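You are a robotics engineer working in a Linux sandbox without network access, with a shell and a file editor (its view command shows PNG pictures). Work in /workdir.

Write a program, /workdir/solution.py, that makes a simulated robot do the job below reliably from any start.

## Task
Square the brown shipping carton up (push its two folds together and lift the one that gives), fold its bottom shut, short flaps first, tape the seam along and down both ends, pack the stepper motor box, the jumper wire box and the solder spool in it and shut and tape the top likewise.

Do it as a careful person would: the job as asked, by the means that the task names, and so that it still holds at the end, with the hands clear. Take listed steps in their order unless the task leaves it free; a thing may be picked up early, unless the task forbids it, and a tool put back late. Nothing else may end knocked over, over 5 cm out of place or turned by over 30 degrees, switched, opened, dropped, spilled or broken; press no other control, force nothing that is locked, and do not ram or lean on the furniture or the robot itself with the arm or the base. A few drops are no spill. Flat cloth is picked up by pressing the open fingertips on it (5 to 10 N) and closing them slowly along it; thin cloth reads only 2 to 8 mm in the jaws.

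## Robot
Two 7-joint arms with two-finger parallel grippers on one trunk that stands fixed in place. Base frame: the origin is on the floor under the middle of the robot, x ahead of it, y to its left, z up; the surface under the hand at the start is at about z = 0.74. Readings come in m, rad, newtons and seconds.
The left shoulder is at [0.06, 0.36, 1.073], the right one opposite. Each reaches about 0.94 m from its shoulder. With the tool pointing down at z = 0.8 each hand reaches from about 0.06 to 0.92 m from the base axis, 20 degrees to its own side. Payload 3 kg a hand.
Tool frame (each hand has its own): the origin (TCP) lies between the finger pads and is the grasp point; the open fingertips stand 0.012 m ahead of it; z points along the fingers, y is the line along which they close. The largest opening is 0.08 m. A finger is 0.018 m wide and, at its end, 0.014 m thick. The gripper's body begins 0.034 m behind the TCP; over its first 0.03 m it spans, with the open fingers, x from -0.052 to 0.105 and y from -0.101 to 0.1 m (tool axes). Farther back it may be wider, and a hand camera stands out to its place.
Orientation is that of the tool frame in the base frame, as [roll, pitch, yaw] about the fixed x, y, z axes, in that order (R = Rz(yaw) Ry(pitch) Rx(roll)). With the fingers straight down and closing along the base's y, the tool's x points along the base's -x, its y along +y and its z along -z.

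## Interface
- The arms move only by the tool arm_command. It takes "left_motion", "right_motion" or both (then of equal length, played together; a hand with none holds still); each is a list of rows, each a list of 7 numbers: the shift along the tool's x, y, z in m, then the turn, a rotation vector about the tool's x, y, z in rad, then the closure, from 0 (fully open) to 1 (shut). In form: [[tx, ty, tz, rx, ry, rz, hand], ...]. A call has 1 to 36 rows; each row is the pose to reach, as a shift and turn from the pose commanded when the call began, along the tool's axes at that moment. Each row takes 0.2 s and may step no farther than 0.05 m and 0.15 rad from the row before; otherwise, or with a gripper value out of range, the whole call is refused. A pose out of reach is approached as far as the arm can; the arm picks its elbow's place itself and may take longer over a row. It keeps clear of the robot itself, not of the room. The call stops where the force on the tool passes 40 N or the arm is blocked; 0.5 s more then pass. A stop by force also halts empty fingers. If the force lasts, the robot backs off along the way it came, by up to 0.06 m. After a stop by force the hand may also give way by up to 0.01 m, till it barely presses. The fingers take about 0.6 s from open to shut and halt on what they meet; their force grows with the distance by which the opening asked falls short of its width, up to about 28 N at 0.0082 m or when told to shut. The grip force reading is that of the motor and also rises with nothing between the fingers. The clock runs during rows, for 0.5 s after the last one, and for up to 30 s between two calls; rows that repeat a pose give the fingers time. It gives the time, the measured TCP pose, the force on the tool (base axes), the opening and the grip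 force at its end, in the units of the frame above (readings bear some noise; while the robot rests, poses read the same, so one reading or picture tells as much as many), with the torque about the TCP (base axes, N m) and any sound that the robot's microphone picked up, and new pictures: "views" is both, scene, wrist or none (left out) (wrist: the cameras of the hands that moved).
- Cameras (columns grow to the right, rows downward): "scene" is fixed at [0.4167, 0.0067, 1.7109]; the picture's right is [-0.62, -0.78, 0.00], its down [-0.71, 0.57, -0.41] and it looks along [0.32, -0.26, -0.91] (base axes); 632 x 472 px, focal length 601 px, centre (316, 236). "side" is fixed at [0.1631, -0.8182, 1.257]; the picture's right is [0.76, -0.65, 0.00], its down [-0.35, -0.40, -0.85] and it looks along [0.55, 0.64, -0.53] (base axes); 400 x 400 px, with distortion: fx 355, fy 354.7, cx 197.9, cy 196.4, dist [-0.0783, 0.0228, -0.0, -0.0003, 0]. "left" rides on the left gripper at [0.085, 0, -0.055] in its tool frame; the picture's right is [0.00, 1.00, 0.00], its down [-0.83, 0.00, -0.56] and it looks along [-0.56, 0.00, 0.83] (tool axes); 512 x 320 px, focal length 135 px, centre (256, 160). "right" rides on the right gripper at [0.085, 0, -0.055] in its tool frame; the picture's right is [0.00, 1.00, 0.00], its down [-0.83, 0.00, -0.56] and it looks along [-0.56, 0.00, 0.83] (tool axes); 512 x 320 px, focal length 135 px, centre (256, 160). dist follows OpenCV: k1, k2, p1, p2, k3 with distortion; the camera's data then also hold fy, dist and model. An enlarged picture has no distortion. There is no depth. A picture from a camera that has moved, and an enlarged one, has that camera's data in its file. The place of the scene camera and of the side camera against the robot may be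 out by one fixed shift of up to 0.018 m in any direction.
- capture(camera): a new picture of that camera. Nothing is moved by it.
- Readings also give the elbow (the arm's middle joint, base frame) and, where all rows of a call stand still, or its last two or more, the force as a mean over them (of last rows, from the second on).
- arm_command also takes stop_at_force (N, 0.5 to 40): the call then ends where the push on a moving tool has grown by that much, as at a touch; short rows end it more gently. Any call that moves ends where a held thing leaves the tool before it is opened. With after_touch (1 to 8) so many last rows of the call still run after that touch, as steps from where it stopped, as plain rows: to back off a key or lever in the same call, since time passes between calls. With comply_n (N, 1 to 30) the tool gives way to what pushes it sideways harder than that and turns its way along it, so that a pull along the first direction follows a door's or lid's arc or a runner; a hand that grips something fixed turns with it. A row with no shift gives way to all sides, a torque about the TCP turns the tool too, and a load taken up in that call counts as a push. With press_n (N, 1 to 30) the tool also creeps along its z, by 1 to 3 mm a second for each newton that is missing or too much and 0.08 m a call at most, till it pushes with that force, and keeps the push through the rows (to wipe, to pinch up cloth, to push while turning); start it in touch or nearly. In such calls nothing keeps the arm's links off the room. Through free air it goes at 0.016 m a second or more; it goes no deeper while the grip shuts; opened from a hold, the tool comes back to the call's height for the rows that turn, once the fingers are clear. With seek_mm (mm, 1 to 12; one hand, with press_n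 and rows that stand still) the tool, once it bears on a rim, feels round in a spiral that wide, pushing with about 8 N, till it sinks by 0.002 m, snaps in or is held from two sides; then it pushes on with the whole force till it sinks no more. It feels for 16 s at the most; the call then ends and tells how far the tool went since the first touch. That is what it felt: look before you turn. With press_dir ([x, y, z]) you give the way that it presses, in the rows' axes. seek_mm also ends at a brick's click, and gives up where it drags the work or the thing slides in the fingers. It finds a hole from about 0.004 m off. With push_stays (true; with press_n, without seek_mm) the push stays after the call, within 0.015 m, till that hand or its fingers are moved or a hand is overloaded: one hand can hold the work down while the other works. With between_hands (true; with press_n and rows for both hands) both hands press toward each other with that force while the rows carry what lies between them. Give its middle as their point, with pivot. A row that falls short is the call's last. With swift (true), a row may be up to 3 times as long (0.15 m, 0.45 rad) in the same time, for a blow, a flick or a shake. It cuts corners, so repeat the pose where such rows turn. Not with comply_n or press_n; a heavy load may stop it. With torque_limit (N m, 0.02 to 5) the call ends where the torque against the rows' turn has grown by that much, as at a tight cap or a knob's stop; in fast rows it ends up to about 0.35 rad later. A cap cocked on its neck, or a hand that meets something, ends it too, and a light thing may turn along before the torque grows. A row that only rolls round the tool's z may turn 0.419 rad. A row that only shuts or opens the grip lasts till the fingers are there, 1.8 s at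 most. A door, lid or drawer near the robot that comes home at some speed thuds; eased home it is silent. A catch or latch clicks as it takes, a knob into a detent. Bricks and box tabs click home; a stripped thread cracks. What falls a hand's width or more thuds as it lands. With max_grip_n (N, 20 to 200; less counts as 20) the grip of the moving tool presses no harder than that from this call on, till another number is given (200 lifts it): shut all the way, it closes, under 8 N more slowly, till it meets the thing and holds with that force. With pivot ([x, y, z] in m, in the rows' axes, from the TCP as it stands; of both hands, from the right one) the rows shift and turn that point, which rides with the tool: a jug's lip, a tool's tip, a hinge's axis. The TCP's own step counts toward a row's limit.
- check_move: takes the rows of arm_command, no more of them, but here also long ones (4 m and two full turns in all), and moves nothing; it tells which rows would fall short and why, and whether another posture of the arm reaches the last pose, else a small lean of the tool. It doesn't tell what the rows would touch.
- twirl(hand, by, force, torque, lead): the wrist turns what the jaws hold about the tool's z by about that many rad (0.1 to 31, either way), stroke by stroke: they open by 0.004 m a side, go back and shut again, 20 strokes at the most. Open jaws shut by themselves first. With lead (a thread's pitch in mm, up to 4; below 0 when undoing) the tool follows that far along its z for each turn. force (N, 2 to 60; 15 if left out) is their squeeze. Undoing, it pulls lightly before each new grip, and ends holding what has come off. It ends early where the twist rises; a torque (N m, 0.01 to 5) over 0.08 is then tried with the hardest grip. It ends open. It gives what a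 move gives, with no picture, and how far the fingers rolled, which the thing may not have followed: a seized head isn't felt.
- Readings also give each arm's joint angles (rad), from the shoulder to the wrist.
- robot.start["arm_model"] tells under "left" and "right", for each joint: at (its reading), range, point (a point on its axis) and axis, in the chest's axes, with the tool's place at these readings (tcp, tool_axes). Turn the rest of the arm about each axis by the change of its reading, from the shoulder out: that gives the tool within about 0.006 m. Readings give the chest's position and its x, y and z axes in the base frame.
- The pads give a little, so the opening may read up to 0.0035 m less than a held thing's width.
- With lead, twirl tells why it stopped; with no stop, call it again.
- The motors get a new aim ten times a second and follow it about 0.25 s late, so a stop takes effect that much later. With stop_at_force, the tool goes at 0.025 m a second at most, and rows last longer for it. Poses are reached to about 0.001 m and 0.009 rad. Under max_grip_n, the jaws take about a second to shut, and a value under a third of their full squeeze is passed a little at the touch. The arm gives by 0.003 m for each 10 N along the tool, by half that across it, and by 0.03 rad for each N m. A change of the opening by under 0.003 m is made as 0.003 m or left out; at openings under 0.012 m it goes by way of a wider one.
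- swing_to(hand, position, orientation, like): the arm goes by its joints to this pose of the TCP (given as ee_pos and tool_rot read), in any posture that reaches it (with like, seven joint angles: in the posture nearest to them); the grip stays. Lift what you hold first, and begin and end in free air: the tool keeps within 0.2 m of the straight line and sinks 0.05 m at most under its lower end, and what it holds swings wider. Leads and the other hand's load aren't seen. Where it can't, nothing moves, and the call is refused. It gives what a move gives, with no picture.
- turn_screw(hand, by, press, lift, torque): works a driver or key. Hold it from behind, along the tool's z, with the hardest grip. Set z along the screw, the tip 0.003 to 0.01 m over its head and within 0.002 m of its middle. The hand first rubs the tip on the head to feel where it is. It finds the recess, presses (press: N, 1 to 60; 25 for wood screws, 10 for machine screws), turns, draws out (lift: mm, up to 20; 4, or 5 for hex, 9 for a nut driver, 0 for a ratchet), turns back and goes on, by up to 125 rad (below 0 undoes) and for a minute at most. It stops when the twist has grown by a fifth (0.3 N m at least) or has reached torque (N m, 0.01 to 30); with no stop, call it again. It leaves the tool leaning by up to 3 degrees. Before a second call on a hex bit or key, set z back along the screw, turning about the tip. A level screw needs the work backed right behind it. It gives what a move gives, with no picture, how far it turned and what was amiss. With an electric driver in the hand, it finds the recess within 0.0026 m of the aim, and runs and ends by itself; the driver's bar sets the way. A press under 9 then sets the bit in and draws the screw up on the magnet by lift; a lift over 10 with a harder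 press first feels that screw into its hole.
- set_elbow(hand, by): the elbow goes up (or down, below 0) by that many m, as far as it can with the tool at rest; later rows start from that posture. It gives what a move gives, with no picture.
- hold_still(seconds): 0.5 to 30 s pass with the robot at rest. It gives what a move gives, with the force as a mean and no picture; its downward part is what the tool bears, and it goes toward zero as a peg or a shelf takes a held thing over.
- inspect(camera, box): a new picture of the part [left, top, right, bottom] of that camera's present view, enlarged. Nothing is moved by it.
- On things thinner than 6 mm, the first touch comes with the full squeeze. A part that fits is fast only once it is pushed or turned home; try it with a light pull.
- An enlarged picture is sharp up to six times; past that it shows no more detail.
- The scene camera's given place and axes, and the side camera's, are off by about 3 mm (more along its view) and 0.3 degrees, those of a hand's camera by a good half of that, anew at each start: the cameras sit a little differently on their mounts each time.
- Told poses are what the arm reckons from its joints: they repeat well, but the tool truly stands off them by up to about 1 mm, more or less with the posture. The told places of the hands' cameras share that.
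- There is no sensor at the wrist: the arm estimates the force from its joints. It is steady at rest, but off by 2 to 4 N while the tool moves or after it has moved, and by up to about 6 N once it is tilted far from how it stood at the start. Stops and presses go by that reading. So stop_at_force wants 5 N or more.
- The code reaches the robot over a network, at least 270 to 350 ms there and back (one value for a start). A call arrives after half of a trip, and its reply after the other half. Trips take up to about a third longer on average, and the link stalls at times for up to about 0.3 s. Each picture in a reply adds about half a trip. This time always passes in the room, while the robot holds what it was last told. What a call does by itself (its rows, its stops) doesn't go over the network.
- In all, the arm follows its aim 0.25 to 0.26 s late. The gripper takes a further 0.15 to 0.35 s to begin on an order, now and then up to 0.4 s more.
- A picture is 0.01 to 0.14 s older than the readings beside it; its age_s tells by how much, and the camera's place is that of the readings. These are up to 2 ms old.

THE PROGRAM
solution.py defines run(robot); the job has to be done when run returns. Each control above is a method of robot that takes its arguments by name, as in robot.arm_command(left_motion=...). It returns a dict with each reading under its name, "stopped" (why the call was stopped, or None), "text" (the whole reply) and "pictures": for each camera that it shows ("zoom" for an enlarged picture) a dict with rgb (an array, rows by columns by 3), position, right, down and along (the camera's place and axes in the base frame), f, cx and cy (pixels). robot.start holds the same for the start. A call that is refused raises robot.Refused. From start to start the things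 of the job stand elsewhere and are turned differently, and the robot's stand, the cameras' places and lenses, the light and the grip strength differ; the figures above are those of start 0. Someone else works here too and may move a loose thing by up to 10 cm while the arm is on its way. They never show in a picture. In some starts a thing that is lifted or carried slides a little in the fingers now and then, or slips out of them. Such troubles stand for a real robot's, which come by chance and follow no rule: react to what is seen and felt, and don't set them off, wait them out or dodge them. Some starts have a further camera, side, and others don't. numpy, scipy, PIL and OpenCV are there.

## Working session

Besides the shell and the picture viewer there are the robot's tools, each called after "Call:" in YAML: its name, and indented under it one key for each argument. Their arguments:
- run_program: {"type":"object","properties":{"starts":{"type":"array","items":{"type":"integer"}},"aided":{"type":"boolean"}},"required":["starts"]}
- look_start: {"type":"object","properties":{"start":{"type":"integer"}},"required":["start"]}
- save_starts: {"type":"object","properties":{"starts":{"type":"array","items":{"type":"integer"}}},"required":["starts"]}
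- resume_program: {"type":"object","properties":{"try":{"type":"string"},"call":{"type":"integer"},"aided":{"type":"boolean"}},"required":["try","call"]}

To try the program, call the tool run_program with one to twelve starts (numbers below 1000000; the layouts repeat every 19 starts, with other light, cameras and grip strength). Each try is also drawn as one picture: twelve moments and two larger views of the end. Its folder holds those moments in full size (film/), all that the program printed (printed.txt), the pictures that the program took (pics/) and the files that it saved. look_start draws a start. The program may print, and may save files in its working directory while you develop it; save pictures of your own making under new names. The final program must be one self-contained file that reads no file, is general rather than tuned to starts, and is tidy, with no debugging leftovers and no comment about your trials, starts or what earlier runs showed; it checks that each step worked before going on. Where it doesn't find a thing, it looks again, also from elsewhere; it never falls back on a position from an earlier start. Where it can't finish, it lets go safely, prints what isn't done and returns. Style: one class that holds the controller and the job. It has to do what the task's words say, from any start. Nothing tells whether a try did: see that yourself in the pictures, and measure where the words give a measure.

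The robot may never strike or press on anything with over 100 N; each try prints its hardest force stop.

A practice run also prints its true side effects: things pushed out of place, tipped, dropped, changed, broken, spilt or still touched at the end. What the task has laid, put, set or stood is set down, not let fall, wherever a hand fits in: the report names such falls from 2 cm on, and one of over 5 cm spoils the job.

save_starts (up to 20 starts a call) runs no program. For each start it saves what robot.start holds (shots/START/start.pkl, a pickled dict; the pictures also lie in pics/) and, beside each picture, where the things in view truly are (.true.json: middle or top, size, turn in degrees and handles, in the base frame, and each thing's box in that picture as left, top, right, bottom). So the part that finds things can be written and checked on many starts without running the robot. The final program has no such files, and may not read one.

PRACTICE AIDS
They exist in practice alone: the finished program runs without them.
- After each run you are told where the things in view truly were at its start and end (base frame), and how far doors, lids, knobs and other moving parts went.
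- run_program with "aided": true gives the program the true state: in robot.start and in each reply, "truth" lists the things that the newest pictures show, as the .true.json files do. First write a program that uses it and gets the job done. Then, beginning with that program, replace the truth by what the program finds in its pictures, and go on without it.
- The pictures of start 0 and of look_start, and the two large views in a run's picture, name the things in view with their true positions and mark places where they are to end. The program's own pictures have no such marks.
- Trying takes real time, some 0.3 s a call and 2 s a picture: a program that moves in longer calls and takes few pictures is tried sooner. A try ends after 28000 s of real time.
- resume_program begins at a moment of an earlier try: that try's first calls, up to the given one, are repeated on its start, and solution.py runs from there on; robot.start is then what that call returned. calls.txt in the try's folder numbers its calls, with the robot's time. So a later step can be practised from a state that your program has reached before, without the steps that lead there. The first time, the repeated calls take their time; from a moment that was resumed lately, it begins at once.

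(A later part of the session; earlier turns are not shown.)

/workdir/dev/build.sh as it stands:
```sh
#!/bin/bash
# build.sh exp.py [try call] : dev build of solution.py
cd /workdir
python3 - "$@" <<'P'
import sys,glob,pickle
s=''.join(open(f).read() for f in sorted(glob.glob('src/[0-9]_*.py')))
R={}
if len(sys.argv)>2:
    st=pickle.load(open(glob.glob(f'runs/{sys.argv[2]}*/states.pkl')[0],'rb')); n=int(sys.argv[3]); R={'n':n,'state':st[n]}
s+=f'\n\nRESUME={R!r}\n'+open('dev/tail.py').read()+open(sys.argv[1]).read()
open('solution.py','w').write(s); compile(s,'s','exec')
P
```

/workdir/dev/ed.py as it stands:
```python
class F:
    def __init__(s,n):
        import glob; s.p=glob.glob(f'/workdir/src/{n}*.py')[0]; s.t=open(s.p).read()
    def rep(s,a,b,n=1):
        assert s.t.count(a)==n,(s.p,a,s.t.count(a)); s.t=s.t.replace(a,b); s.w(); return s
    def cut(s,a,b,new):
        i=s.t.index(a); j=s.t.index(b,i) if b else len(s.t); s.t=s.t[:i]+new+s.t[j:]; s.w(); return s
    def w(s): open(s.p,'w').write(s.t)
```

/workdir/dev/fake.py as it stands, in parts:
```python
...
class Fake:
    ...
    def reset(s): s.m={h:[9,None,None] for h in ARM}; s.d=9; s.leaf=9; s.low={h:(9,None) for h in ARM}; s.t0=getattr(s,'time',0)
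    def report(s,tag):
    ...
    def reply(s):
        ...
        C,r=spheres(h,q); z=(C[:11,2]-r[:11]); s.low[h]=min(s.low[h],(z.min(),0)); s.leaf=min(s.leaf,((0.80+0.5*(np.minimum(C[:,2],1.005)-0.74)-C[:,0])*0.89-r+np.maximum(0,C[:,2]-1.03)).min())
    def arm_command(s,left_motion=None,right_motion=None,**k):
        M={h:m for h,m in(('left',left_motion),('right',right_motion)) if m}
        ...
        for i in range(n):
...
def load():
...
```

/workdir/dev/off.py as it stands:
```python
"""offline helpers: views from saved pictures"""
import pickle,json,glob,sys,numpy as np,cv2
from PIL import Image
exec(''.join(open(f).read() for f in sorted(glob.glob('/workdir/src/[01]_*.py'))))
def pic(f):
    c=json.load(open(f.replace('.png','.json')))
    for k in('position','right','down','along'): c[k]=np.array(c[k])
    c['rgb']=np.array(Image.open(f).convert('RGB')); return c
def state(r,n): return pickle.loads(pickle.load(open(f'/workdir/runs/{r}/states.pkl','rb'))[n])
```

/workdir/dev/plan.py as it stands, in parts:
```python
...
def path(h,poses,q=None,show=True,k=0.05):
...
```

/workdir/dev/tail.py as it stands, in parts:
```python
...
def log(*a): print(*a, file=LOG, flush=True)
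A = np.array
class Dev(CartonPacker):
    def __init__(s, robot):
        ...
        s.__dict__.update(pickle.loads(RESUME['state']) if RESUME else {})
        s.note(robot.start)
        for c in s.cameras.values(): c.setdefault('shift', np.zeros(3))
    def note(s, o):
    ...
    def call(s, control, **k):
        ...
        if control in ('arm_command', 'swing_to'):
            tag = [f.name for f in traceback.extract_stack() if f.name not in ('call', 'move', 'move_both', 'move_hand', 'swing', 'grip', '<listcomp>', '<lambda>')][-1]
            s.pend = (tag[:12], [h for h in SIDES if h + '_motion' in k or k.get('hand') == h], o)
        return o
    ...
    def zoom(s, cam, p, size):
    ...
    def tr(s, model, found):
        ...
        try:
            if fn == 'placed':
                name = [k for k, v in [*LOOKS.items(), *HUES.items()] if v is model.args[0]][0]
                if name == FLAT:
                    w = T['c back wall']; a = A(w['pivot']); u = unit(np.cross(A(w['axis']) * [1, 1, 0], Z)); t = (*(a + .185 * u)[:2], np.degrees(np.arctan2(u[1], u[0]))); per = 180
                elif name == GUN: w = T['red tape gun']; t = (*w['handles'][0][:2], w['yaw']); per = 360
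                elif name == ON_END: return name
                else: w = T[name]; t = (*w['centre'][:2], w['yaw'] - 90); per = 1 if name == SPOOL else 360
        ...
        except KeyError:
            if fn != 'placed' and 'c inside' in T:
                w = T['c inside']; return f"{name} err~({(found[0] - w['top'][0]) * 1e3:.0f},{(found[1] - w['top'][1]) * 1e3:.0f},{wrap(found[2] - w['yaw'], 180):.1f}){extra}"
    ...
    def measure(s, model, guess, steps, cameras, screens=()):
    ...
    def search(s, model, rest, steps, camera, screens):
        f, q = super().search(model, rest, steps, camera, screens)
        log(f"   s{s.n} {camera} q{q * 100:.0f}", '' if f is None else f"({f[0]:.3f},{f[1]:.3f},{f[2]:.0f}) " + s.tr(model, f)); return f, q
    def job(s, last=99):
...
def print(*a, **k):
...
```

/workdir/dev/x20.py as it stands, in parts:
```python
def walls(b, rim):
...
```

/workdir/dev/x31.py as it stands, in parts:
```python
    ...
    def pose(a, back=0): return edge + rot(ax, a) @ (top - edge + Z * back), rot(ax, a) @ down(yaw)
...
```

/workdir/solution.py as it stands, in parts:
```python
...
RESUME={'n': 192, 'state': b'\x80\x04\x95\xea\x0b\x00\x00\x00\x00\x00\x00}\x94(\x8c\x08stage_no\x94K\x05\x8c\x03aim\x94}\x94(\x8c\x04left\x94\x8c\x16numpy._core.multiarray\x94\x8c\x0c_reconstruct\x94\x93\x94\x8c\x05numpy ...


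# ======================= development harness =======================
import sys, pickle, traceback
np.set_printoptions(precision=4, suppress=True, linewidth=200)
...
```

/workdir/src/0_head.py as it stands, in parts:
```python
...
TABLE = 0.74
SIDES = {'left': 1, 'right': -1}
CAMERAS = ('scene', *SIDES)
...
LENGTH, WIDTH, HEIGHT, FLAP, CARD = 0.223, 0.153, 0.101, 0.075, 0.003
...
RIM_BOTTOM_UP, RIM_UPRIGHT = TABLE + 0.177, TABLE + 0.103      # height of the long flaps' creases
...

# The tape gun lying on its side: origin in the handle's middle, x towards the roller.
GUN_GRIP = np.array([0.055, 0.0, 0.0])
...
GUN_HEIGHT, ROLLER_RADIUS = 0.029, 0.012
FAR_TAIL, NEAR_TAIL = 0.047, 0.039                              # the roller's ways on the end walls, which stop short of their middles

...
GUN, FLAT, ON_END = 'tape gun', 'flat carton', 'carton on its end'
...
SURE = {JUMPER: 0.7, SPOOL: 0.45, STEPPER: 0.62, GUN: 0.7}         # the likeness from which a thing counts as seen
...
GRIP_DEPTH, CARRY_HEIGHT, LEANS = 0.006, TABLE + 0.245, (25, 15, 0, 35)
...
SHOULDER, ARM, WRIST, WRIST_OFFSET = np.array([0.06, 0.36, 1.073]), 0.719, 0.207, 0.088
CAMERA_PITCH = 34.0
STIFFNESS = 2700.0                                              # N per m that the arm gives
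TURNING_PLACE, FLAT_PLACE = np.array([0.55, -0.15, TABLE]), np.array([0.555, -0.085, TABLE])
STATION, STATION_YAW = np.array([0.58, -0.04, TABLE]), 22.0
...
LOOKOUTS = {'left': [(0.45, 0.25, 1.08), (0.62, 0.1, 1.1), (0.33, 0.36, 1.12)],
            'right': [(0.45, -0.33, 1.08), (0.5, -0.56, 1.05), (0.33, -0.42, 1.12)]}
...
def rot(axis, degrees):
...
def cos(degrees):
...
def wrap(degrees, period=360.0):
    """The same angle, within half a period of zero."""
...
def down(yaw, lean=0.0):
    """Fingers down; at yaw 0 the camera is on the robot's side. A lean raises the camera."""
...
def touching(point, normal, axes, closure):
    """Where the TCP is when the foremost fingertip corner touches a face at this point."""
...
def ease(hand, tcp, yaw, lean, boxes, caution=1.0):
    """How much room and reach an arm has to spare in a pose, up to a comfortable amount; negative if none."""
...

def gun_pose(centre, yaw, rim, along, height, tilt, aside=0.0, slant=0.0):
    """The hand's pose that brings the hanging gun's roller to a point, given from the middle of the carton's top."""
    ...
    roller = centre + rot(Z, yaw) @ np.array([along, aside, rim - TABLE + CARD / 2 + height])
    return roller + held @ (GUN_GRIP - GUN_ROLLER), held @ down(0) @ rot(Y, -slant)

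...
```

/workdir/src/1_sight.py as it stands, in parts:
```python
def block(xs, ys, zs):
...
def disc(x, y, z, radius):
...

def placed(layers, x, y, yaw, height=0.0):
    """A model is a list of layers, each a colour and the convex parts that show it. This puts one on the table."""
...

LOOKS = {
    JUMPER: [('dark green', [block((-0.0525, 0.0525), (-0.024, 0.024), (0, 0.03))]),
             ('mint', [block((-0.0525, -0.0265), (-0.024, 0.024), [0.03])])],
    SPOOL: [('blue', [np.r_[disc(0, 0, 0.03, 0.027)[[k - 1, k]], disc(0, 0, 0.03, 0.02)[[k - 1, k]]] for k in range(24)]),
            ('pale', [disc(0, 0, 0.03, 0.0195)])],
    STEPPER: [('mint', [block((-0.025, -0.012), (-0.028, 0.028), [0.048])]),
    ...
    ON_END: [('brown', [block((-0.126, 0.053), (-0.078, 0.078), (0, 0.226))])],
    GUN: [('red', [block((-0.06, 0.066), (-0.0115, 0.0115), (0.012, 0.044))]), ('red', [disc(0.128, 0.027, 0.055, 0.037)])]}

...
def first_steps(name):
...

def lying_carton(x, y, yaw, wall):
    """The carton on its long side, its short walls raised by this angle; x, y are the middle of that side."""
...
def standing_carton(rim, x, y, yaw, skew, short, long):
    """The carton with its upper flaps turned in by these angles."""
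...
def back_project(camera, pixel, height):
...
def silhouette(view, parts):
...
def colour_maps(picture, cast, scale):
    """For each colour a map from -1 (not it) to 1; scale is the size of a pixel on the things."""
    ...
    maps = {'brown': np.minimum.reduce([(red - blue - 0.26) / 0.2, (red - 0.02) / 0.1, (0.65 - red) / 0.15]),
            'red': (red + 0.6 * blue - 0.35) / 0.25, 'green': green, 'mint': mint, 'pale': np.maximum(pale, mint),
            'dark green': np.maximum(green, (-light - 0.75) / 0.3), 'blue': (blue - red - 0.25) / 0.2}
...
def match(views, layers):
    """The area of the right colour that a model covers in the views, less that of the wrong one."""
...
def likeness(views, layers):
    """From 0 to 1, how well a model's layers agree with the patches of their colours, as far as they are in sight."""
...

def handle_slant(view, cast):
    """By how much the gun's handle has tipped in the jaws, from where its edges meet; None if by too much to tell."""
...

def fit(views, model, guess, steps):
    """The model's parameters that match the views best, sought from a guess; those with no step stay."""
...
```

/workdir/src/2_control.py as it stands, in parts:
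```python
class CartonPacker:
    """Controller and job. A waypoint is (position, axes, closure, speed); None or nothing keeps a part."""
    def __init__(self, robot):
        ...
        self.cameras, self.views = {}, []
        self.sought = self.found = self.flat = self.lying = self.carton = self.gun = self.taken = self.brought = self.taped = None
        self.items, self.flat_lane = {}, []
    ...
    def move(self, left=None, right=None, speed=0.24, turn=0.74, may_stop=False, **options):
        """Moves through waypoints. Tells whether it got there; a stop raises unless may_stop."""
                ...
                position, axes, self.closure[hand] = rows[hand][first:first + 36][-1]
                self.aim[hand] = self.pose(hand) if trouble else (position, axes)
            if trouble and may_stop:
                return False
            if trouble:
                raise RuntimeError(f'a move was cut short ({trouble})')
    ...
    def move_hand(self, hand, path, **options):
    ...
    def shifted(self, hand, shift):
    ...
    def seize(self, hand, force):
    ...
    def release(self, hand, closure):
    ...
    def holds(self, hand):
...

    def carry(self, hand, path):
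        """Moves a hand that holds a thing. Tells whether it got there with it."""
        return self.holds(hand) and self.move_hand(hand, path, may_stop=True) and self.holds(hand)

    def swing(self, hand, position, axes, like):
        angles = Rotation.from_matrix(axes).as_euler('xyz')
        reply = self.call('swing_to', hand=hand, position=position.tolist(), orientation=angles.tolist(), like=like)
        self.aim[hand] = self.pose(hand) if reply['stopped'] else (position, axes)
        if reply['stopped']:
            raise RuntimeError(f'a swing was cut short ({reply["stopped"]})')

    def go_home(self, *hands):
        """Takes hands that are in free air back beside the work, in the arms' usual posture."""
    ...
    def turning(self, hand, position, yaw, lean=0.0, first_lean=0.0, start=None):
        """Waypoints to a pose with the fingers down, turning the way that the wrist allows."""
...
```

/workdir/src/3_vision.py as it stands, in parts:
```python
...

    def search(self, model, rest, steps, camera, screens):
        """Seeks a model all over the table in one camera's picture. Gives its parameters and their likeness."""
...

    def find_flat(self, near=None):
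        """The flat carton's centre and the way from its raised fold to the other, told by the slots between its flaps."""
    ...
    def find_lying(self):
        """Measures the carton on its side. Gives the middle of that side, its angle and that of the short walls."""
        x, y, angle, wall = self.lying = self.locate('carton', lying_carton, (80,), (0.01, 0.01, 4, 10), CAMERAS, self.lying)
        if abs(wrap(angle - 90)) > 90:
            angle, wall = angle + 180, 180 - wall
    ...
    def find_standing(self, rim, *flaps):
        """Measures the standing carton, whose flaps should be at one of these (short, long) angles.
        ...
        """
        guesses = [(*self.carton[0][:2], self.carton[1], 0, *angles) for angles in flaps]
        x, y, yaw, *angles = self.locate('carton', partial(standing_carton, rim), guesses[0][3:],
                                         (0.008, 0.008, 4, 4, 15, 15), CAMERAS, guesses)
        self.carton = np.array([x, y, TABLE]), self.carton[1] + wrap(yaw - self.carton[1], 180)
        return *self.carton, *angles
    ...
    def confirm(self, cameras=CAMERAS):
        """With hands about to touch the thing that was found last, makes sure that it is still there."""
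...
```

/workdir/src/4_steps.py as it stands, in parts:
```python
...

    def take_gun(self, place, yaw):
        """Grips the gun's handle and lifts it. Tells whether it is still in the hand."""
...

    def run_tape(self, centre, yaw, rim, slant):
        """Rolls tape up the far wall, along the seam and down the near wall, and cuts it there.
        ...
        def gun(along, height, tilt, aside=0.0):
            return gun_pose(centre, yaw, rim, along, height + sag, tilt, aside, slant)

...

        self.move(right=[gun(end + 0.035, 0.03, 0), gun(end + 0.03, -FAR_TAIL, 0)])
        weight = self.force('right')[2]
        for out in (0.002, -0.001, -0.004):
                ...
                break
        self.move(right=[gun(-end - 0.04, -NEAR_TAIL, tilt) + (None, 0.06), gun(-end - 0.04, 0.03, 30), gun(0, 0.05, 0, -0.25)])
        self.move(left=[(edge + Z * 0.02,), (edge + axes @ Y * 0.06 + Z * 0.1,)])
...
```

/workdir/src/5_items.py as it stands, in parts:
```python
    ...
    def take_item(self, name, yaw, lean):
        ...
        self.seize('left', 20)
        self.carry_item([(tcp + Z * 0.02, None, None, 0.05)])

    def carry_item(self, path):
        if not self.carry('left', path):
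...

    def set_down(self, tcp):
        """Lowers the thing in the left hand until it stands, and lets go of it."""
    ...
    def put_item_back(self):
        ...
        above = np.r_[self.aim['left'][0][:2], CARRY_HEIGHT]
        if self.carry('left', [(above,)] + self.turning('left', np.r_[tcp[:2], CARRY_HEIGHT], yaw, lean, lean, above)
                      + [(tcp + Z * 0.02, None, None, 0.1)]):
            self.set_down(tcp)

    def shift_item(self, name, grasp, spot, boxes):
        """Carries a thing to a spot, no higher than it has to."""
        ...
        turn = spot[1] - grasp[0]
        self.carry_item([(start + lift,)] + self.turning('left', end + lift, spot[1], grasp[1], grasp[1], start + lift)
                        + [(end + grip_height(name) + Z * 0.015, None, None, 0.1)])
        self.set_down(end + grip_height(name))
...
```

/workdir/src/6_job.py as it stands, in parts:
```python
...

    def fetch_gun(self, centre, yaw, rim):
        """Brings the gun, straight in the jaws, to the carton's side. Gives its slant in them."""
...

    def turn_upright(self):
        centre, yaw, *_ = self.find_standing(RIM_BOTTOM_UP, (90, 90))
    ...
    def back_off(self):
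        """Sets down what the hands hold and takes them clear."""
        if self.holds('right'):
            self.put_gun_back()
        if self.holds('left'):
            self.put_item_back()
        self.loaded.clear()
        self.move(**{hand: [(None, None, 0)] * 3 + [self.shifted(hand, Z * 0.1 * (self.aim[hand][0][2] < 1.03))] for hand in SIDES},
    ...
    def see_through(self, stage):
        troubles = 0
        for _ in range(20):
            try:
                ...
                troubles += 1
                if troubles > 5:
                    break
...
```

```bash
cd /workdir; cp -r src tmp/src_057; python3 - <<'P'
import sys; sys.path.insert(0,'dev')
from ed import F
f=F('0')
f.cut("# The tape gun lying on its side","FAR_TAIL, NEAR_TAIL",'''# The tape gun lying on its plate: origin in the middle of its roll, x towards the roller.
GUN_GRIP, GUN_ROLLER, ROLLER_RADIUS = np.array([-0.075, -0.029, 0.0]), np.array([0.112, -0.0595, 0.0]), 0.012
GUN_LEAN = -17.0                                                # of the hand, so that the handle's tail bears against it
GUN_RESTS = {0: (0, 0.029), 90: (6, 0.06), 180: (0, 0.029), 270: (-25.5, 0.053)}    # turn about the handle: pitch, height
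CLEARING, GUN_YAW = np.array([0.6, -0.52, TABLE]), 15.0         # where there is room to turn the gun
GUN_WAY = np.array([0.55, -0.52, 0.97])
''')
f.rep("def gun_pose(centre, yaw, rim, along, height, tilt, aside=0.0, slant=0.0):",'''def gun_grip(place, yaw):
    return place + rot(Z, yaw) @ GUN_GRIP + Z * GUN_RESTS[0][1]


def gun_pose(centre, yaw, rim, along, height, tilt, aside=0.0):''')
f.rep("held @ down(0) @ rot(Y, -slant)","held @ down(0, GUN_LEAN)")
f.rep("CAMERA_PITCH = 34.0\n","")
f=F('1')
f.rep('''    GUN: [('red', [block((-0.06, 0.066), (-0.0115, 0.0115), (0.012, 0.044))]), ('red', [disc(0.128, 0.027, 0.055, 0.037)])]}''',
'''    GUN: [('red', [HANDLE]), ('warm', [HANDLE, drum(0, 0, 0.055), np.r_[drum(0.11, -0.0595, 0.012), drum(0.025, -0.02, 0.02)]])]}''')
f.rep('''def placed(layers''','''def drum(x, y, radius):
    return np.r_[disc(x, y, -0.024, radius), disc(x, y, 0.024, radius)]


def placed(layers''')
f.rep("LOOKS = {\n","HANDLE = block((-0.185, -0.059), (-0.04, -0.018), (-0.0155, 0.0155))\nLOOKS = {\n")
f.rep('''def lying_carton(''','''def resting_gun(x, y, yaw, turn):
    pitch, height = GUN_RESTS[turn]
    axes = rot(Y, -pitch) @ rot(X, turn)
    return placed([(colour, [part @ axes.T for part in parts]) for colour, parts in LOOKS[GUN]], x, y, yaw, height)


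def lying_carton(''')
f.cut("def handle_slant","def fit(","")
f.rep("'red': (red + 0.6 * blue - 0.35) / 0.25, ","'red': (red + 0.6 * blue - 0.35) / 0.25, 'warm': (red - 0.16) / 0.12,\n            ")
f=F('2')
f.rep('''                self.aim[hand] = self.pose(hand) if trouble else (position, axes)
            if trouble and may_stop:''','''                self.aim[hand] = self.pose(hand) if trouble else (position, axes)
            if reply['stopped']:
                self.aim = {hand: self.pose(hand) for hand in SIDES}
            if trouble and may_stop:''')
f.cut("    def carry(self","    def swing(",'''    def carry(self, hand, path):
        """Moves a hand that holds a thing, and makes sure that the thing comes along."""
        if self.holds(hand):
            self.move_hand(hand, path)
        if not self.holds(hand):
            raise RuntimeError('the thing is no longer in the fingers')

''')
f.rep('''        self.aim[hand] = self.pose(hand) if reply['stopped'] else (position, axes)
        if reply['stopped']:
''','''        self.aim[hand] = position, axes
        if reply['stopped']:
            self.aim = {hand: self.pose(hand) for hand in SIDES}
''')
f.rep("self.gun = self.taken","self.gun = self.gun_home = self.taken")
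f=F('3')
f.cut("    def search(self","    def find_flat(",'''    def search(self, model, rests, steps, camera, screens):
        """Seeks a model all over the table in one camera's picture. Gives its parameters and their likeness."""
        view = self.view(camera, screens)
        colour, parts = model(*STATION[:2], 0, *rests[0])[0]
        area = cv2.countNonZero(silhouette(view, parts))
        _, _, stats, centres = cv2.connectedComponentsWithStats(np.uint8(view[colour] > 0))
        best = (None, 0)
        for centre, rest in product(centres[1:][(stats[1:, 4] > area / 8) & (stats[1:, 4] < area * 8)], rests):
            guesses = []
            for yaw in range(0, 360, 20):
                anchor = np.vstack(model(0, 0, yaw, *rest)[0][1]).mean(axis=0)
                guesses.append((*(back_project(view, centre + 0.5, anchor[2]) - anchor)[:2], yaw, *rest))
            guess = max(guesses, key=lambda guess: match([view], model(*guess)))
            if 0.25 < guess[0] < 1.05 and -0.95 < guess[1] < 0.33:
                found = fit([view], model, guess, steps)
                best = max(best, (found, likeness([view], model(*found))), key=lambda result: result[1])
        return best

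    def locate(self, what, model, near, rests, steps, cameras, screens=()):
        """A model's parameters: x, y, yaw and the rest, for which there may be several guesses.

        They are measured near the given (place, yaw), else sought all over the table and from other places too.
        """
        def measured(*guesses):
            self.found, sure = self.measure(model, guesses, steps, cameras, screens)
            return sure > enough

        self.sought, enough = model, SURE.get(what, 0.8)
        if near and measured(*((*near[0][:2], near[1], *rest) for rest in rests)):
            return self.found
        hands = [name for name in cameras if name in SIDES]
        for places in zip(*(LOOKOUTS[hand] for hand in hands)):
            self.go_home(*hands)
            self.move(**{hand: (np.array(place),) for hand, place in zip(hands, places)})
            for camera in ('scene', *hands):
                rough, sure = self.search(model, rests, steps, camera, screens)
                if sure > enough and measured(rough):
                    return self.found
        raise LookupError(f'the {what} is not to be seen')

    def find(self, name, cameras, near=None, screens=()):
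        """The (place, yaw) of a thing that lies on the table."""
        x, y, yaw = self.locate(name, partial(placed, LOOKS[name]), near, [()], first_steps(name), cameras, screens)
        return np.array([x, y, TABLE]), yaw

    def find_gun(self, cameras, screens=()):
        """Measures the tape gun. Gives its place, its yaw and its turn about the handle."""
        x, y, yaw, turn = self.locate(GUN, resting_gun, self.gun, [(turn,) for turn in GUN_RESTS], (0.006, 0.006, 8, 0), cameras, screens)
        self.gun = np.array([x, y, TABLE]), GUN_YAW + wrap(yaw - GUN_YAW)
        return *self.gun, turn

''')
f.rep('''        x, y, angle, wall = self.lying = self.locate('carton', lying_carton, (80,), (0.01, 0.01, 4, 10), CAMERAS, self.lying)
''','''        x, y, angle, wall = self.lying = self.locate('carton', lying_carton, (self.lying, self.lying[2]), [self.lying[3:]],
                                                     (0.01, 0.01, 4, 10), CAMERAS)
''')
f.cut("        guesses = [(*self.carton[0][:2], self.carton[1], 0","        self.carton = np.array([x, y, TABLE]), self","""        x, y, yaw, *angles = self.locate('carton', partial(standing_carton, rim), self.carton, [(0, *angles) for angles in flaps],
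                                         (0.008, 0.008, 4, 4, 15, 15), CAMERAS)
""")
f=F('4')
f.cut("    def take_gun(","    def run_tape(",'''    def slide_gun(self, place, goals, yaw, lean=0.0, twist=0.0):
        """Presses the right hand's fingertips on the gun's hub and draws it to the goals, or twists it."""
        press = touching(Z * 0.052, Z, down(yaw, lean), 0.55)
        self.move(right=self.turning('right', place + press + Z * 0.2, yaw, lean) + [(place + press + Z * 0.08, None, 0.55)])
        self.confirm(['right'])
        self.move(right=[(place + press + Z * 0.015, None, None, 0.08), (place + press, None, None, 0.015)])
        self.move(right=[(goal + press, down(yaw + twist * (step + 1) / len(goals), lean)) for step, goal in enumerate(goals)],
                  speed=0.08, turn=0.5)
        self.move(right=self.shifted('right', Z * 0.15))
        self.gun = goals[-1], self.gun[1] + twist

    def topple_gun(self, place, yaw, turn):
        """Lays the gun, which stands on edge, over onto its plate."""
        plate = rot(Z, yaw + turn) @ X
        edge, top, axes = place + plate * 0.029, Z * 0.108 - plate * 0.029, down(30 + wrap(yaw - 30, 180))

        def hand(angle, clear=0.0):
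            tilt = rot(np.cross(Z, plate), angle)
            return edge + tilt @ (top + Z * clear), tilt @ axes

        self.move(right=self.turning('right', hand(0, 0.13)[0], 30 + wrap(yaw - 30, 180)))
        self.confirm(['right'])
        self.move(right=[hand(0, 0.05), hand(0) + (None, 0.06)])
        self.move(right=[(None, None, 1)] * 2, max_grip_n=20)
        self.move(right=[hand(angle) for angle in range(9, 46, 9)], speed=0.06)
        self.release('right', 0)
        self.move(right=[hand(45, 0.06) + (None, 0.06), hand(0, 0.12)])
        self.gun = place + plate * 0.08, yaw

    def take_gun(self):
        """Looks at the gun from close by, grips its handle and lifts it."""
        above = gun_grip(*self.gun) + Z * 0.13
        self.move(right=(above, down(self.gun[1]), 0))
        place, yaw, turn = self.find_gun(['right'])
        grip = gun_grip(place, yaw)
        if turn or np.linalg.norm(grip + Z * 0.13 - self.aim['right'][0]) > 0.02:
            raise RuntimeError('the tape gun has been moved')
        self.gun_home = self.gun_home or self.gun
        self.move(right=[(grip + Z * 0.03, down(yaw, GUN_LEAN), 0.2), (grip + Z * 0.008, None, None, 0.06), (grip, None, None, 0.02)])
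        self.seize('right', 200)
        self.carry('right', [(grip + Z * 0.02, None, None, 0.05), (grip + Z * 0.07, None, None, 0.12)])

    def put_gun_back(self):
        grip, axes = gun_grip(*self.gun_home), down(self.gun_home[1], GUN_LEAN)
        hanging = [(GUN_WAY,), (GUN_WAY, axes)] * bool(self.aim['right'][1][2, 2] > -0.9)
        self.carry('right', hanging + [(grip + Z * 0.07, axes), (grip + Z * 0.015, None, None, 0.06), (grip, None, None, 0.025)])
        self.release('right', 0.2)
        self.move(right=self.shifted('right', Z * 0.12))
        self.gun = self.gun_home

''')
f.rep("def run_tape(self, centre, yaw, rim, slant):","def run_tape(self, centre, yaw, rim):")
f.rep("tilt, aside, slant)","tilt, aside)")
f.rep('''        self.move(right=[gun(end + 0.035, 0.03, 0), gun(end + 0.03, -FAR_TAIL, 0)])
''','''        self.carry('right', [(GUN_WAY,), (GUN_WAY, gun(0, 0, 0)[1])])
        self.carry('right', [gun(0.05, 0.03, 0, -0.2), gun(end + 0.035, 0.03, 0), gun(end + 0.03, -FAR_TAIL, 0)])
''')
f.rep("gun(0, 0.05, 0, -0.25)])","gun(-0.05, 0.05, 0, -0.25)])")
f=F('5')
f.cut("    def carry_item(","    def set_down(","")
f.t=f.t.replace("self.carry_item([","self.carry('left', ["); f.w()
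f.cut("        if self.carry('left', [(above,)] + self.turning('left', np.r_[tcp[:2], CARRY_HEIGHT], yaw, lean, lean, above)","    def shift_item(",'''        self.carry('left', [(above,)] + self.turning('left', np.r_[tcp[:2], CARRY_HEIGHT], yaw, lean, lean, above)
                   + [(tcp + Z * 0.02, None, None, 0.1)])
        self.set_down(tcp)

''')
f.rep('''grasp[1], start + lift)
                        + [''','''grasp[1], start + lift)
                   + [''')
f=F('6')
f.cut("    def fetch_gun(","    def turn_upright(",'''    def lay_gun_ready(self, rim):
        """A gun that has fallen is drawn into the open, laid on its plate and turned so that it can be gripped."""
        centre, turned = self.carton
        place, yaw, turn = self.find_gun(['scene', 'right'], standing_carton(rim, *centre[:2], turned, 0, 88, 45)[0][1])
        if turn in (90, 270):
            self.topple_gun(place, yaw, turn)
        elif place[1] > -0.34 or abs(yaw - GUN_YAW) > 70 and np.linalg.norm(place - CLEARING) > 0.05:
            carton = centre, turned, (LENGTH + 0.01, WIDTH + 0.01, 0.22)
            _, *grasp = max((ease('right', place + Z * 0.064, turn, lean, [carton], 0.1) + lean / 1e4, turn, lean)
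                            for turn, lean in product(range(-60, 166, 15), (0, -12, -22)))
            self.slide_gun(place, [place - Y * 0.12] * bool(place[1] > -0.34) + [CLEARING], *grasp)
        elif abs(yaw - GUN_YAW) > 70:
            self.slide_gun(place, [place] * 6, 45 + (yaw - GUN_YAW) / 2, twist=GUN_YAW - yaw)
        elif turn:
            raise LookupError('flipped')
        else:
            return True

    def tape_seam(self, rim):
        if not self.lay_gun_ready(rim):
            return False
        if self.taped == rim and (np.linalg.norm(self.gun[0] - self.gun_home[0]) > 0.025 or abs(self.gun[1] - self.gun_home[1]) > 15):
            self.take_gun()
            return self.put_gun_back()
        self.go_home()
        centre, yaw, _, _, long = self.find_standing(rim, (88, 40), (88, 88))
        if long > 75 and self.taped == rim:
            return True
        self.hold_flaps_shut(centre, yaw, rim)
        self.take_gun()
        if self.run_tape(centre, yaw, rim):
            self.taped = rim
        self.put_gun_back()

''')
f.cut("        if self.holds('right'):\n            self.put_gun_back()","        self.loaded.clear()",'''        for hand, put_back in (('right', self.put_gun_back), ('left', self.put_item_back)) * 2:
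            if self.holds(hand):
                with suppress(RuntimeError):
                    put_back()
''')
f.rep("troubles > 5","troubles > 8").rep("range(20):","range(25):")
t=open('dev/tail.py').read()
t=t.replace("""            if fn == 'placed':
                name =""","""            if fn == 'resting_gun':
                w = T['red tape gun']; name = GUN; per = 360; d = A(w['centre']) - w['handles'][0]; yaw = w['yaw']
                st = 0 if w['tilt'] < 30 else 180 if w['tilt'] > 150 else 90 if d[2] > 0 else 270
                if st == 180: yaw = np.degrees(np.arctan2(d[1], d[0])) + 10.9
                t = (*(w['handles'][0] + rot(Z, yaw) @ rot(Y, -GUN_RESTS[st][0]) @ rot(X, st) @ A([.125, .029, 0]))[:2], yaw); extra = f" TRUE{st} tilt{w['tilt']}" if w['tilt'] or found[3] else ''
            elif fn == 'placed':
                name =""")
t=t.replace("                elif name == GUN: w = T['red tape gun']; t = (*w['handles'][0][:2], w['yaw']); per = 360\n","")
t=t.replace("            if fn != 'placed' and 'c inside' in T:","            if fn == 'resting_gun': return GUN\n            if fn != 'placed' and 'c inside' in T:")
t=t.replace("""f"({f[0]:.3f},{f[1]:.3f},{f[2]:.0f}) " + s.tr""","""f"({f[0]:.3f},{f[1]:.3f},{','.join('%.0f' % v for v in f[2:])}) " + s.tr""")
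t=t.replace("'move_hand', 'swing',","'move_hand', 'carry', 'swing',")
t=t.replace("        s.note(robot.start)\n","        if RESUME and 'gun_home' not in pickle.loads(RESUME['state']): s.gun = None\n        s.note(robot.start)\n")
open('dev/tail.py','w').write(t)
P
cat tmp/f1.py | head -40; cat > tmp/g1.py <<'P'
import sys; sys.path.insert(0,'/workdir/dev')
from off import *
cases=[('060_start6/pics/246',(.497,-.562,13,270)),('060_start6/pics/251',(.497,-.562,13,270)),('060_start6/pics/254',(.497,-.562,13,270)),('060_start6/pics/284',(.708,-.515,162,90)),('060_start6/pics/288',(.708,-.515,162,90)),('060_start6/pics/291',(.708,-.515,162,90)),
   ('058_start6/pics/231',(.553,-.532,10,0)),('058_start6/pics/233',(.553,-.532,10,0))]
cast=state('057_start6',192)['cameras']['right']['cast']
ims=[]
for f,(x,y,yaw,turn) in cases:
    v=pic(f'runs/{f}_zoom.png'); c=np.array([x,y,0])+rot(Z,yaw)@rot(Y,-GUN_RESTS[turn][0])@rot(X,turn)@[.125,.029,0]
    sc=(np.r_[c[:2],TABLE]-v['position'])@v['along']/v['f']; v=dict(v,scale=sc,**colour_maps(v,cast,sc)); o=[]
    for t in GUN_RESTS:
        g=fit([v],resting_gun,(c[0]+.005,c[1]-.005,yaw+5,t),(.006,.006,8,0)); o.append(f"{t}: q{likeness([v],resting_gun(*g))*100:.0f} m{match([v],resting_gun(*g))*1e4:.0f}"+(f" err{np.round([(g[0]-c[0])*1e3,(g[1]-c[1])*1e3,g[2]-yaw],1)}" if t==turn else ''))
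    print(f[-3:],turn,*o,sep=' | ')
    ims.append(cv2.resize(np.dstack([v['red']*0,v['warm'],v['red']]).clip(0,1)*255,(300,190)).astype(np.uint8))
cv2.imwrite('/workdir/tmp/a.png',np.vstack([np.hstack(ims[:4]),np.hstack(ims[4:])]))
P
python3 tmp/g1.py
```

```text
import sys; sys.path.insert(0,'/workdir/dev')
from fake import *
ns=load(); globals().update({k:v for k,v in ns.items() if k[0]!='_'})
for x,y,a in eval(sys.argv[1]):
  print('---',x,y,a); S=ns['STATION']=np.array([x,y,.74]); ns['STATION_YAW']=a
  r=Fake(ns); b=CartonPacker(r)
  def do(tag,f,*a,home=True):
    f(*a)
    if home: b.go_home()
    r.report(tag)
  do('swivel',b.swivel,S,90,RIM_BOTTOM_UP)
  for b.LEAN in(10,): do(f'short{b.LEAN}',b.fold_short_flaps,S,a,RIM_BOTTOM_UP)
  for rim,first in((RIM_BOTTOM_UP,0),(RIM_UPRIGHT,-50)):
    do('long',b.fold_long_flaps,S,a,rim,first)
    do('hold',b.hold_flaps_shut,S,a,rim,home=False)
    H=np.array([.6,-.6,.769]); b.take_gun(H,2); r.reset(); do('tape',b.run_tape,S,a,rim,home=False); b.put_gun_back(H,2); b.go_home(); r.reset()
  do('flip2a',b.roll_over,S+Z*.126,a,.078,Z*0,S+Z*.113,a,.182,15,home=False)
  do('flip2b',b.roll_over,S+Z*.113,a,.078,Z*0.01-X*.03,S+Z*.0535,a,.14,15)
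  do('spread',b.spread_long_flaps,S,a,RIM_UPRIGHT)
  b.take_item(JUMPER,np.array([.8,.2,.74]),-110,25);r.reset(); do('in',b.lower_into,JUMPER,S,a,-.02,.005,25)
246 | 270 | 0: q76 m325 | 90: q49 m28 | 180: q23 m53 | 270: q90 m391 err[ 3.  -0.8  0.6]
251 | 270 | 0: q58 m208 | 90: q63 m272 | 180: q52 m196 | 270: q95 m483 err[2.3 0.6 0.1]
254 | 270 | 0: q56 m121 | 90: q57 m116 | 180: q52 m87 | 270: q80 m262 err[0.4 3.9 1.1]
284 | 90 | 0: q0 m22 | 90: q64 m152 err[ 0.6 -1.5  0.3] | 180: q40 m20 | 270: q33 m33
288 | 90 | 0: q0 m75 | 90: q79 m190 err[-1.4  1.1 -0.3] | 180: q58 m108 | 270: q32 m64
291 | 90 | 0: q0 m8 | 90: q85 m191 err[-0.8  5.5 -1.9] | 180: q80 m177 | 270: q0 m-143
231 | 0 | 0: q90 m238 err[ 4.7 -0.1 -0.1] | 90: q68 m153 | 180: q65 m142 | 270: q54 m113
233 | 0 | 0: q92 m323 err[2.9 1.  0.2] | 90: q72 m236 | 180: q58 m178 | 270: q43 m20
```

View /workdir/tmp/a.png

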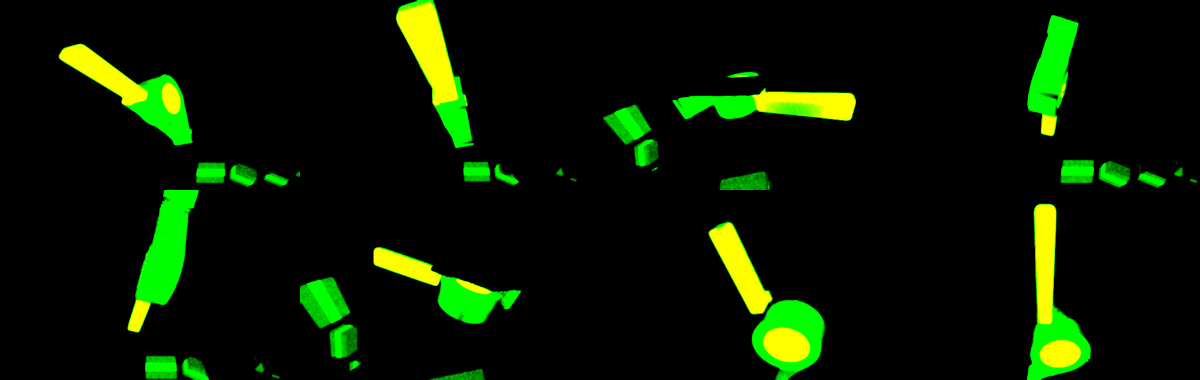

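```bash
cd /workdir; python3 - <<'P'
import sys; sys.path.insert(0,'dev')
from ed import F
F('0').rep("np.array([0.112, -0.0595, 0.0])","np.array([0.111, -0.0595, 0.0])").rep("GUN: 0.7}","GUN: 0.6}")
P
cat > tmp/f3.py <<'P'
import sys; sys.path.insert(0,'/workdir/dev')
from fake import *
ns=load(); globals().update({k:v for k,v in ns.items() if k[0]!='_'})
r=Fake(ns); b=CartonPacker(r); b.confirm=lambda *a:None; b.find_gun=lambda *a:(*b.gun,0)
oc=b.call
def call(c,**k):
    o=oc(c,**k); b.heard+='rip'; return o
b.call=call
def do(tag,f,*a,home=False,**k):
    f(*a,**k)
    if home: b.go_home()
    r.report(tag)
for rim,g in ((RIM_BOTTOM_UP,(.77,-.5,13)),(RIM_UPRIGHT,(.68,-.64,27)),(RIM_UPRIGHT,(.6,-.42,-13))):
    b.gun=b.gun_home=np.array([*g[:2],TABLE]),g[2]
    b.hold_flaps_shut(STATION,22,rim); r.reset()
    do('take',b.take_gun); do('tape',b.run_tape,STATION,22,rim); do('back',b.put_gun_back,home=True)
P=lambda x,y:np.array([x,y,TABLE])
for yaw in (0,60,119,-59,200):
  for turn in (90,270):
    do(f'top{yaw}/{turn}',b.topple_gun,P(.62,-.5),yaw,turn,home=True)
for yaw in (90,194,-164,-60):
    do(f'twist{yaw}',b.slide_gun,CLEARING,[CLEARING]*6,45+(yaw-GUN_YAW)/2,twist=GUN_YAW-yaw,home=True)
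carton=STATION,22,(LENGTH+.01,WIDTH+.01,.22)
for p in (P(.715,-.16),P(.6,-.19),P(.5,-.24),P(.77,-.05),P(.42,-.17),P(.68,-.3)):
    e,*grasp=max((ease('right',p+Z*.064,t,l,[carton],.1)+l/1e4,t,l) for t,l in product(range(-60,166,15),(0,-12,-22)))
    print(p,round(e,3),grasp); do('drag',b.slide_gun,p,[p-Y*.12,CLEARING],*grasp,home=True)
P
python3 tmp/f3.py
```

```text
take       t  8 gap0.125 leaf0.097 | r m0.54 j4 low0.836
tape       t 43 gap0.029 leaf0.107 | l m0.51 j4 low0.978 | r m0.12 j4 low0.932 q[ 0.01 -0.44  0.07  2.92  1.45  1.51 -0.37]
back       t 15 gap0.411 leaf0.097 | l m0.45 j4 low1.084 | r m0.50 j4 low0.836
take       t  8 gap0.133 leaf0.150 | r m0.51 j4 low0.836
tape       t 43 gap0.029 leaf0.059 | l m0.48 j4 low0.904 | r m0.15 j4 low0.898 q[-0.01 -0.16  0.1   2.89  1.48  1.46 -0.62]
back       t 15 gap0.418 leaf0.150 | l m0.49 j4 low1.022 | r m0.50 j4 low0.836
take       t  7 gap0.115 leaf0.260 | r m0.34 j6 low0.836
tape       t 42 gap0.029 leaf0.059 | l m0.48 j4 low0.904 | r m0.15 j4 low0.898 q[-0.02 -0.16  0.11  2.89  1.48  1.46 -0.62]
back       t 14 gap0.338 leaf0.196 | l m0.50 j4 low1.027 | r m0.30 j4 low0.836 q[ 0.2  -0.35 -0.31  2.74 -0.32  0.46  0.39]
top0/90    t 16 gap0.337 leaf0.171 | r m0.50 j4 low0.874
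top0/270   t 16 gap0.396 leaf0.171 | r m0.50 j4 low0.874
top60/90   t 16 gap0.387 leaf0.150 | r m-0.04 j6 low0.847 q[ 0.68  0.64 -0.72  2.69  0.13 -0.58 -0.98]
top60/270  t 16 gap0.394 leaf0.042 | r m-0.06 j2 low0.875 q[-0.4   1.19  0.15  0.68  0.02  2.03 -1.32]
top119/90  t 18 gap0.385 leaf0.149 | r m-0.00 j7 low0.874 q[-1.24  0.48  0.9   2.39  1.14  0.15 -3.65]
top119/270 t 18 gap0.385 leaf-0.007 | r m-0.56 j2 low0.770 q[-0.2   1.73 -0.    0.1   0.43  3.12 -1.86]
top-59/90  t 16 gap0.393 leaf0.018 | r m-0.01 j2 low0.874 q[ 0.13  1.26 -0.34  0.59 -0.11  1.97  0.93]
top-59/270 t 16 gap0.393 leaf0.151 | r m0.50 j4 low0.874
top200/90  t 16 gap0.397 leaf0.116 | r m0.50 j4 low0.874
top200/270 t 16 gap0.328 leaf0.185 | r m0.50 j4 low0.874
twist90    t 15 gap0.394 leaf0.140 | r m0.50 j4 low0.876
twist194   t 21 gap0.385 leaf0.139 | r m0.50 j4 low0.876
twist-164  t 18 gap0.400 leaf0.139 | r m0.50 j4 low0.876
twist-60   t 15 gap0.401 leaf0.140 | r m0.50 j4 low0.876
[ 0.71 -0.16  0.74] 0.005 [120, 0]
drag       t 18 gap0.251 leaf0.046 | r m0.50 j4 low0.876
[ 0.6  -0.19  0.74] 0.016 [120, 0]
drag       t 17 gap0.241 leaf0.148 | r m0.50 j4 low0.876
[ 0.5  -0.24  0.74] 0.025 [135, 0]
drag       t 17 gap0.288 leaf0.155 | r m0.45 j4 low0.876
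[ 0.77 -0.05  0.74] -0.002 [135, -12]
drag       t 20 gap0.239 leaf-0.006 | r m0.50 j4 low0.875
[ 0.42 -0.17  0.74] 0.025 [60, 0]
drag       t 17 gap0.264 leaf0.148 | r m0.23 j4 low0.876 q[ 0.09  0.15  0.09  2.81 -0.07  0.18 -0.81]
[ 0.68 -0.3   0.74] 0.013 [0, 0]
drag       t 14 gap0.350 leaf0.111 | r m0.50 j4 low0.876
```

```bash
cd /workdir; python3 - <<'P'
import sys; sys.path.insert(0,'dev')
from ed import F
F('4').cut("    def topple_gun(","    def take_gun(",'''    def topple_gun(self, place, yaw, turn):
        """Pinches the roll of the gun that stands on edge, draws it into the open and lays it over onto its plate."""
        def hand(angle, height=0.108):
            tilt = rot(np.cross(Z, plate), angle)
            return CLEARING + plate * 0.029 + tilt @ (Z * height - plate * 0.029), tilt @ down(GUN_YAW)

        first = 30 + wrap(yaw - 30, 180)
        plate = rot(Z, yaw - first + GUN_YAW + turn) @ X
        self.move(right=self.turning('right', place + Z * 0.26, first))
        self.confirm(['right'])
        self.move(right=[(place + Z * 0.16,), (place + Z * 0.108, None, None, 0.06)])
        self.move(right=[(None, None, 1)] * 2, max_grip_n=20)
        self.move(right=[hand(angle) for angle in range(0, 46, 9)], speed=0.07, turn=0.5)
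        self.release('right', 0)
        self.move(right=[hand(45, 0.17) + (None, 0.06), hand(0, 0.23)])
        self.gun = CLEARING + plate * 0.08, yaw - first + GUN_YAW

''')
P
cat > tmp/f4.py <<'P'
import sys; sys.path.insert(0,'/workdir/dev')
from fake import *
ns=load(); globals().update({k:v for k,v in ns.items() if k[0]!='_'})
for lean in (0,-17):
  ns['GUN_LEAN']=lean
  r=Fake(ns); b=CartonPacker(r); b.confirm=lambda *a:None; b.find_gun=lambda *a:(*b.gun,0)
  oc=b.call
  def call(c,**k):
    o=oc(c,**k); b.heard+='rip'
    if P_ and 'right_motion' in k: r.report(str(len(k['right_motion'])))
    return o
  b.call=call; P_=0
  rim,g=RIM_BOTTOM_UP,(.77,-.5,13)
  b.gun=b.gun_home=np.array([*g[:2],TABLE]),g[2]
  b.hold_flaps_shut(STATION,22,rim); b.take_gun(); r.reset(); P_=1; b.run_tape(STATION,22,rim); print()
P
python3 tmp/f4.py | cut -c1-120
```

```text
19         t  5 gap0.234 leaf0.146 | r m0.73 j4 low0.922
16         t  4 gap0.073 leaf0.067 | r m0.67 j2 low0.940
9          t  3 gap0.074 leaf0.071 | r m0.71 j2 low1.009
19         t  5 gap0.034 leaf0.122 | r m0.90 j2 low1.032
1          t  1 gap0.034 leaf0.217 | r m1.19 j2 low1.063
25         t 12 gap0.046 leaf0.226 | l m0.51 j4 low0.978 | r m0.34 j4 low0.999
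11         t  3 gap0.187 leaf0.394 | r m0.30 j4 low0.964 q[-0.17 -0.16  0.2   2.74  1.28  1.78 -0.49]
2          t  1 gap0.186 leaf0.392 | r m0.35 j4 low0.953
6          t  2 gap0.159 leaf0.367 | r m0.37 j4 low0.960
3          t  1 gap0.149 leaf0.357 | r m0.50 j4 low0.998
3          t  1 gap0.140 leaf0.342 | r m0.57 j4 low1.008
13         t  3 gap0.142 leaf0.237 | r m0.45 j4 low1.013

19         t  5 gap0.228 leaf0.167 | r m0.56 j4 low0.932
16         t  4 gap0.062 leaf0.107 | r m0.64 j4 low0.975
9          t  3 gap0.061 leaf0.111 | r m0.79 j2 low1.045
19         t  5 gap0.029 leaf0.168 | r m0.98 j7 low1.067
1          t  1 gap0.029 leaf0.285 | r m1.32 j4 low1.096
25         t 12 gap0.041 leaf0.228 | l m0.51 j4 low0.978 | r m0.17 j4 low1.018 q[ 0.02 -0.4   0.08  2.87  1.46  1.5  -0.
11         t  3 gap0.196 leaf0.465 | r m0.12 j4 low0.983 q[ 0.01 -0.44  0.07  2.92  1.45  1.51 -0.37]
2          t  1 gap0.196 leaf0.457 | r m0.17 j4 low0.972 q[ 0.02 -0.27  0.08  2.87  1.47  1.47 -0.49]
6          t  2 gap0.162 leaf0.438 | r m0.19 j4 low0.980 q[ 0.02 -0.26  0.09  2.84  1.47  1.46 -0.42]
3          t  1 gap0.151 leaf0.424 | r m0.37 j4 low1.027
3          t  1 gap0.145 leaf0.410 | r m0.47 j4 low1.039
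13         t  3 gap0.146 leaf0.277 | r m0.37 j4 low1.045
```

```bash
cd /workdir; cat dev/x20.py; cat > dev/x32.py <<'P'
def main(b):
    b.job(6)
    c, y = b.carton
    b.zoom('scene', c + Z * .177, 0.32)
    walls(b, RIM_BOTTOM_UP)
P
sed -n '/^def walls/,/^def main/p' dev/x20.py | grep -v "^def main" >> dev/x32.py; dev/build.sh dev/x32.py 057_start6 192
```

```text
def walls(b, rim):
    c, yaw = b.carton; ax = rot(Z, yaw); top = c + Z * (rim - TABLE)
    b.go_home()
    b.move(right=[(top + ax @ A([-.16, 0, .12]), down(yaw), 0), (top + ax @ A([-.16, 0, .03]), down(yaw, -12), 0)])
    b.zoom('right', top + ax @ A([-.113, 0, -.04]), .16)
    b.move(right=[(top + ax @ A([-.16, 0, .12]), down(yaw), 0)])
    b.move(right=b.turning('right', top + ax @ A([.14, 0, .1]), yaw + 180))
    b.move(right=[(top + ax @ A([.15, 0, .035]), down(yaw + 180, -10), 0)])
    b.zoom('right', top + ax @ A([.113, 0, -.04]), .16)
    b.move(right=[(top + ax @ A([.14, 0, .12]), down(yaw + 180), 0)])
    b.go_home()
    b.zoom('scene', top, .3)
def main(b):
    walls(b, RIM_UPRIGHT)
```

```bash
cd /workdir; python3 - <<'P'
import sys; sys.path.insert(0,'dev')
from ed import F
F('4').rep("    def take_gun(",'''    def flip_gun(self, place, yaw):
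        """Hangs the gun that lies plate up from its tail, and lays it down the other way, trailing its nose."""
        def hand(along, height, lean=0.0):
            return CLEARING + rot(Z, GUN_YAW) @ X * way * along + Z * height, down(GUN_YAW, -way * lean)

        tail = place + rot(Z, yaw) @ np.array([-0.167, 0.029, 0.029])
        first = 30 + wrap(yaw - 30, 180)
        way = -round(cos(yaw - first))
        self.move(right=self.turning('right', tail + Z * 0.2, first))
        self.confirm(['right'])
        self.move(right=[(tail + Z * 0.04, None, 0.2), (tail, None, None, 0.06)])
        self.move(right=[(None, None, 1)] * 2, max_grip_n=20)
        self.move(right=[((tail + place) / 2 + Z * 0.2,), (place + Z * 0.32,), hand(0.05, 0.32)], speed=0.1, turn=0.5)
        self.move(right=[(None, None, 1)] * 2, max_grip_n=200)
        self.move(right=[hand(0.05, 0.32, 28), hand(0.05, 0.283, 28), hand(-0.05, 0.245, 20), hand(-0.14, 0.15),
                         hand(-0.173, 0.045), hand(-0.175, 0.029) + (None, 0.03)], speed=0.08, turn=0.4)
        self.release('right', 0.2)
        self.move(right=self.shifted('right', Z * 0.15))
        self.gun = CLEARING, GUN_YAW + 90 - 90 * way

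    def take_gun(''')
F('6').rep("raise LookupError('flipped')","self.flip_gun(place, yaw)").rep("        elif abs(yaw - GUN_YAW) > 70:\n","        elif abs(yaw - GUN_YAW) > 70 and not turn:\n")
P
cat > dev/x32.py <<'P'
def ready(b, rim=RIM_BOTTOM_UP):
    b.see_through(partial(b.lay_gun_ready, rim))
def drop(b, f, rim=RIM_BOTTOM_UP):
    """let go at part f of the way (0..1 turn, 1..2 transfer, 2..3 to the far end; <0 way back)"""
    c, yaw = b.carton; b.take_gun(); g = lambda *a: gun_pose(c, yaw, rim, *a)
    b.carry('right', [(GUN_WAY,)])
    path = [(GUN_WAY, g(0, 0, 0)[1]), g(0.05, 0.03, 0, -0.2), g(.148, .03, 0)]
    if f < 0:
        b.carry('right', path[:2] + [g(-.05, .05, 0, -.25), g(-.153, .03, 30)]); path = [g(-.05, .05, 0, -.25), (GUN_WAY,)]; f = -f
    rows = []; keep = b.aim['right']; n = 0
    for i, w in enumerate(path):
        r = b.rows({'right': [w]}, .24, .74)['right']; b.aim['right'] = r[-1][:2]
        if i <= f < i + 1: n = len(rows) + int(len(r) * (f - i))
        rows += r
    b.aim['right'] = keep; b.loaded.clear()
    b.move(right=[(p, R, 1 if i < n - 2 else 0.3) for i, (p, R, _) in enumerate(rows[:n + 2])], may_stop=True)
    b.call('hold_still', seconds=1); b.back_off(); log('== DROP', f, b.n)
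def main(b):
    b.job(6)
    walls(b, RIM_BOTTOM_UP)
    ready(b); p, y = b.gun; b.flip_gun(p - rot(Z, y) @ Y * .058, y); log('== FLIPPED', b.n); ready(b)
    for f in (.5, .8, 1.1, 1.7):
        try: drop(b, f)
        except RuntimeError as e: log('!! slip', e); b.back_off()
        ready(b)
P
sed -n '/^def walls/,/^def main/p' dev/x20.py | grep -v "^def main" >> dev/x32.py; dev/build.sh dev/x32.py 057_start6 192
```

```text
(no output)
```

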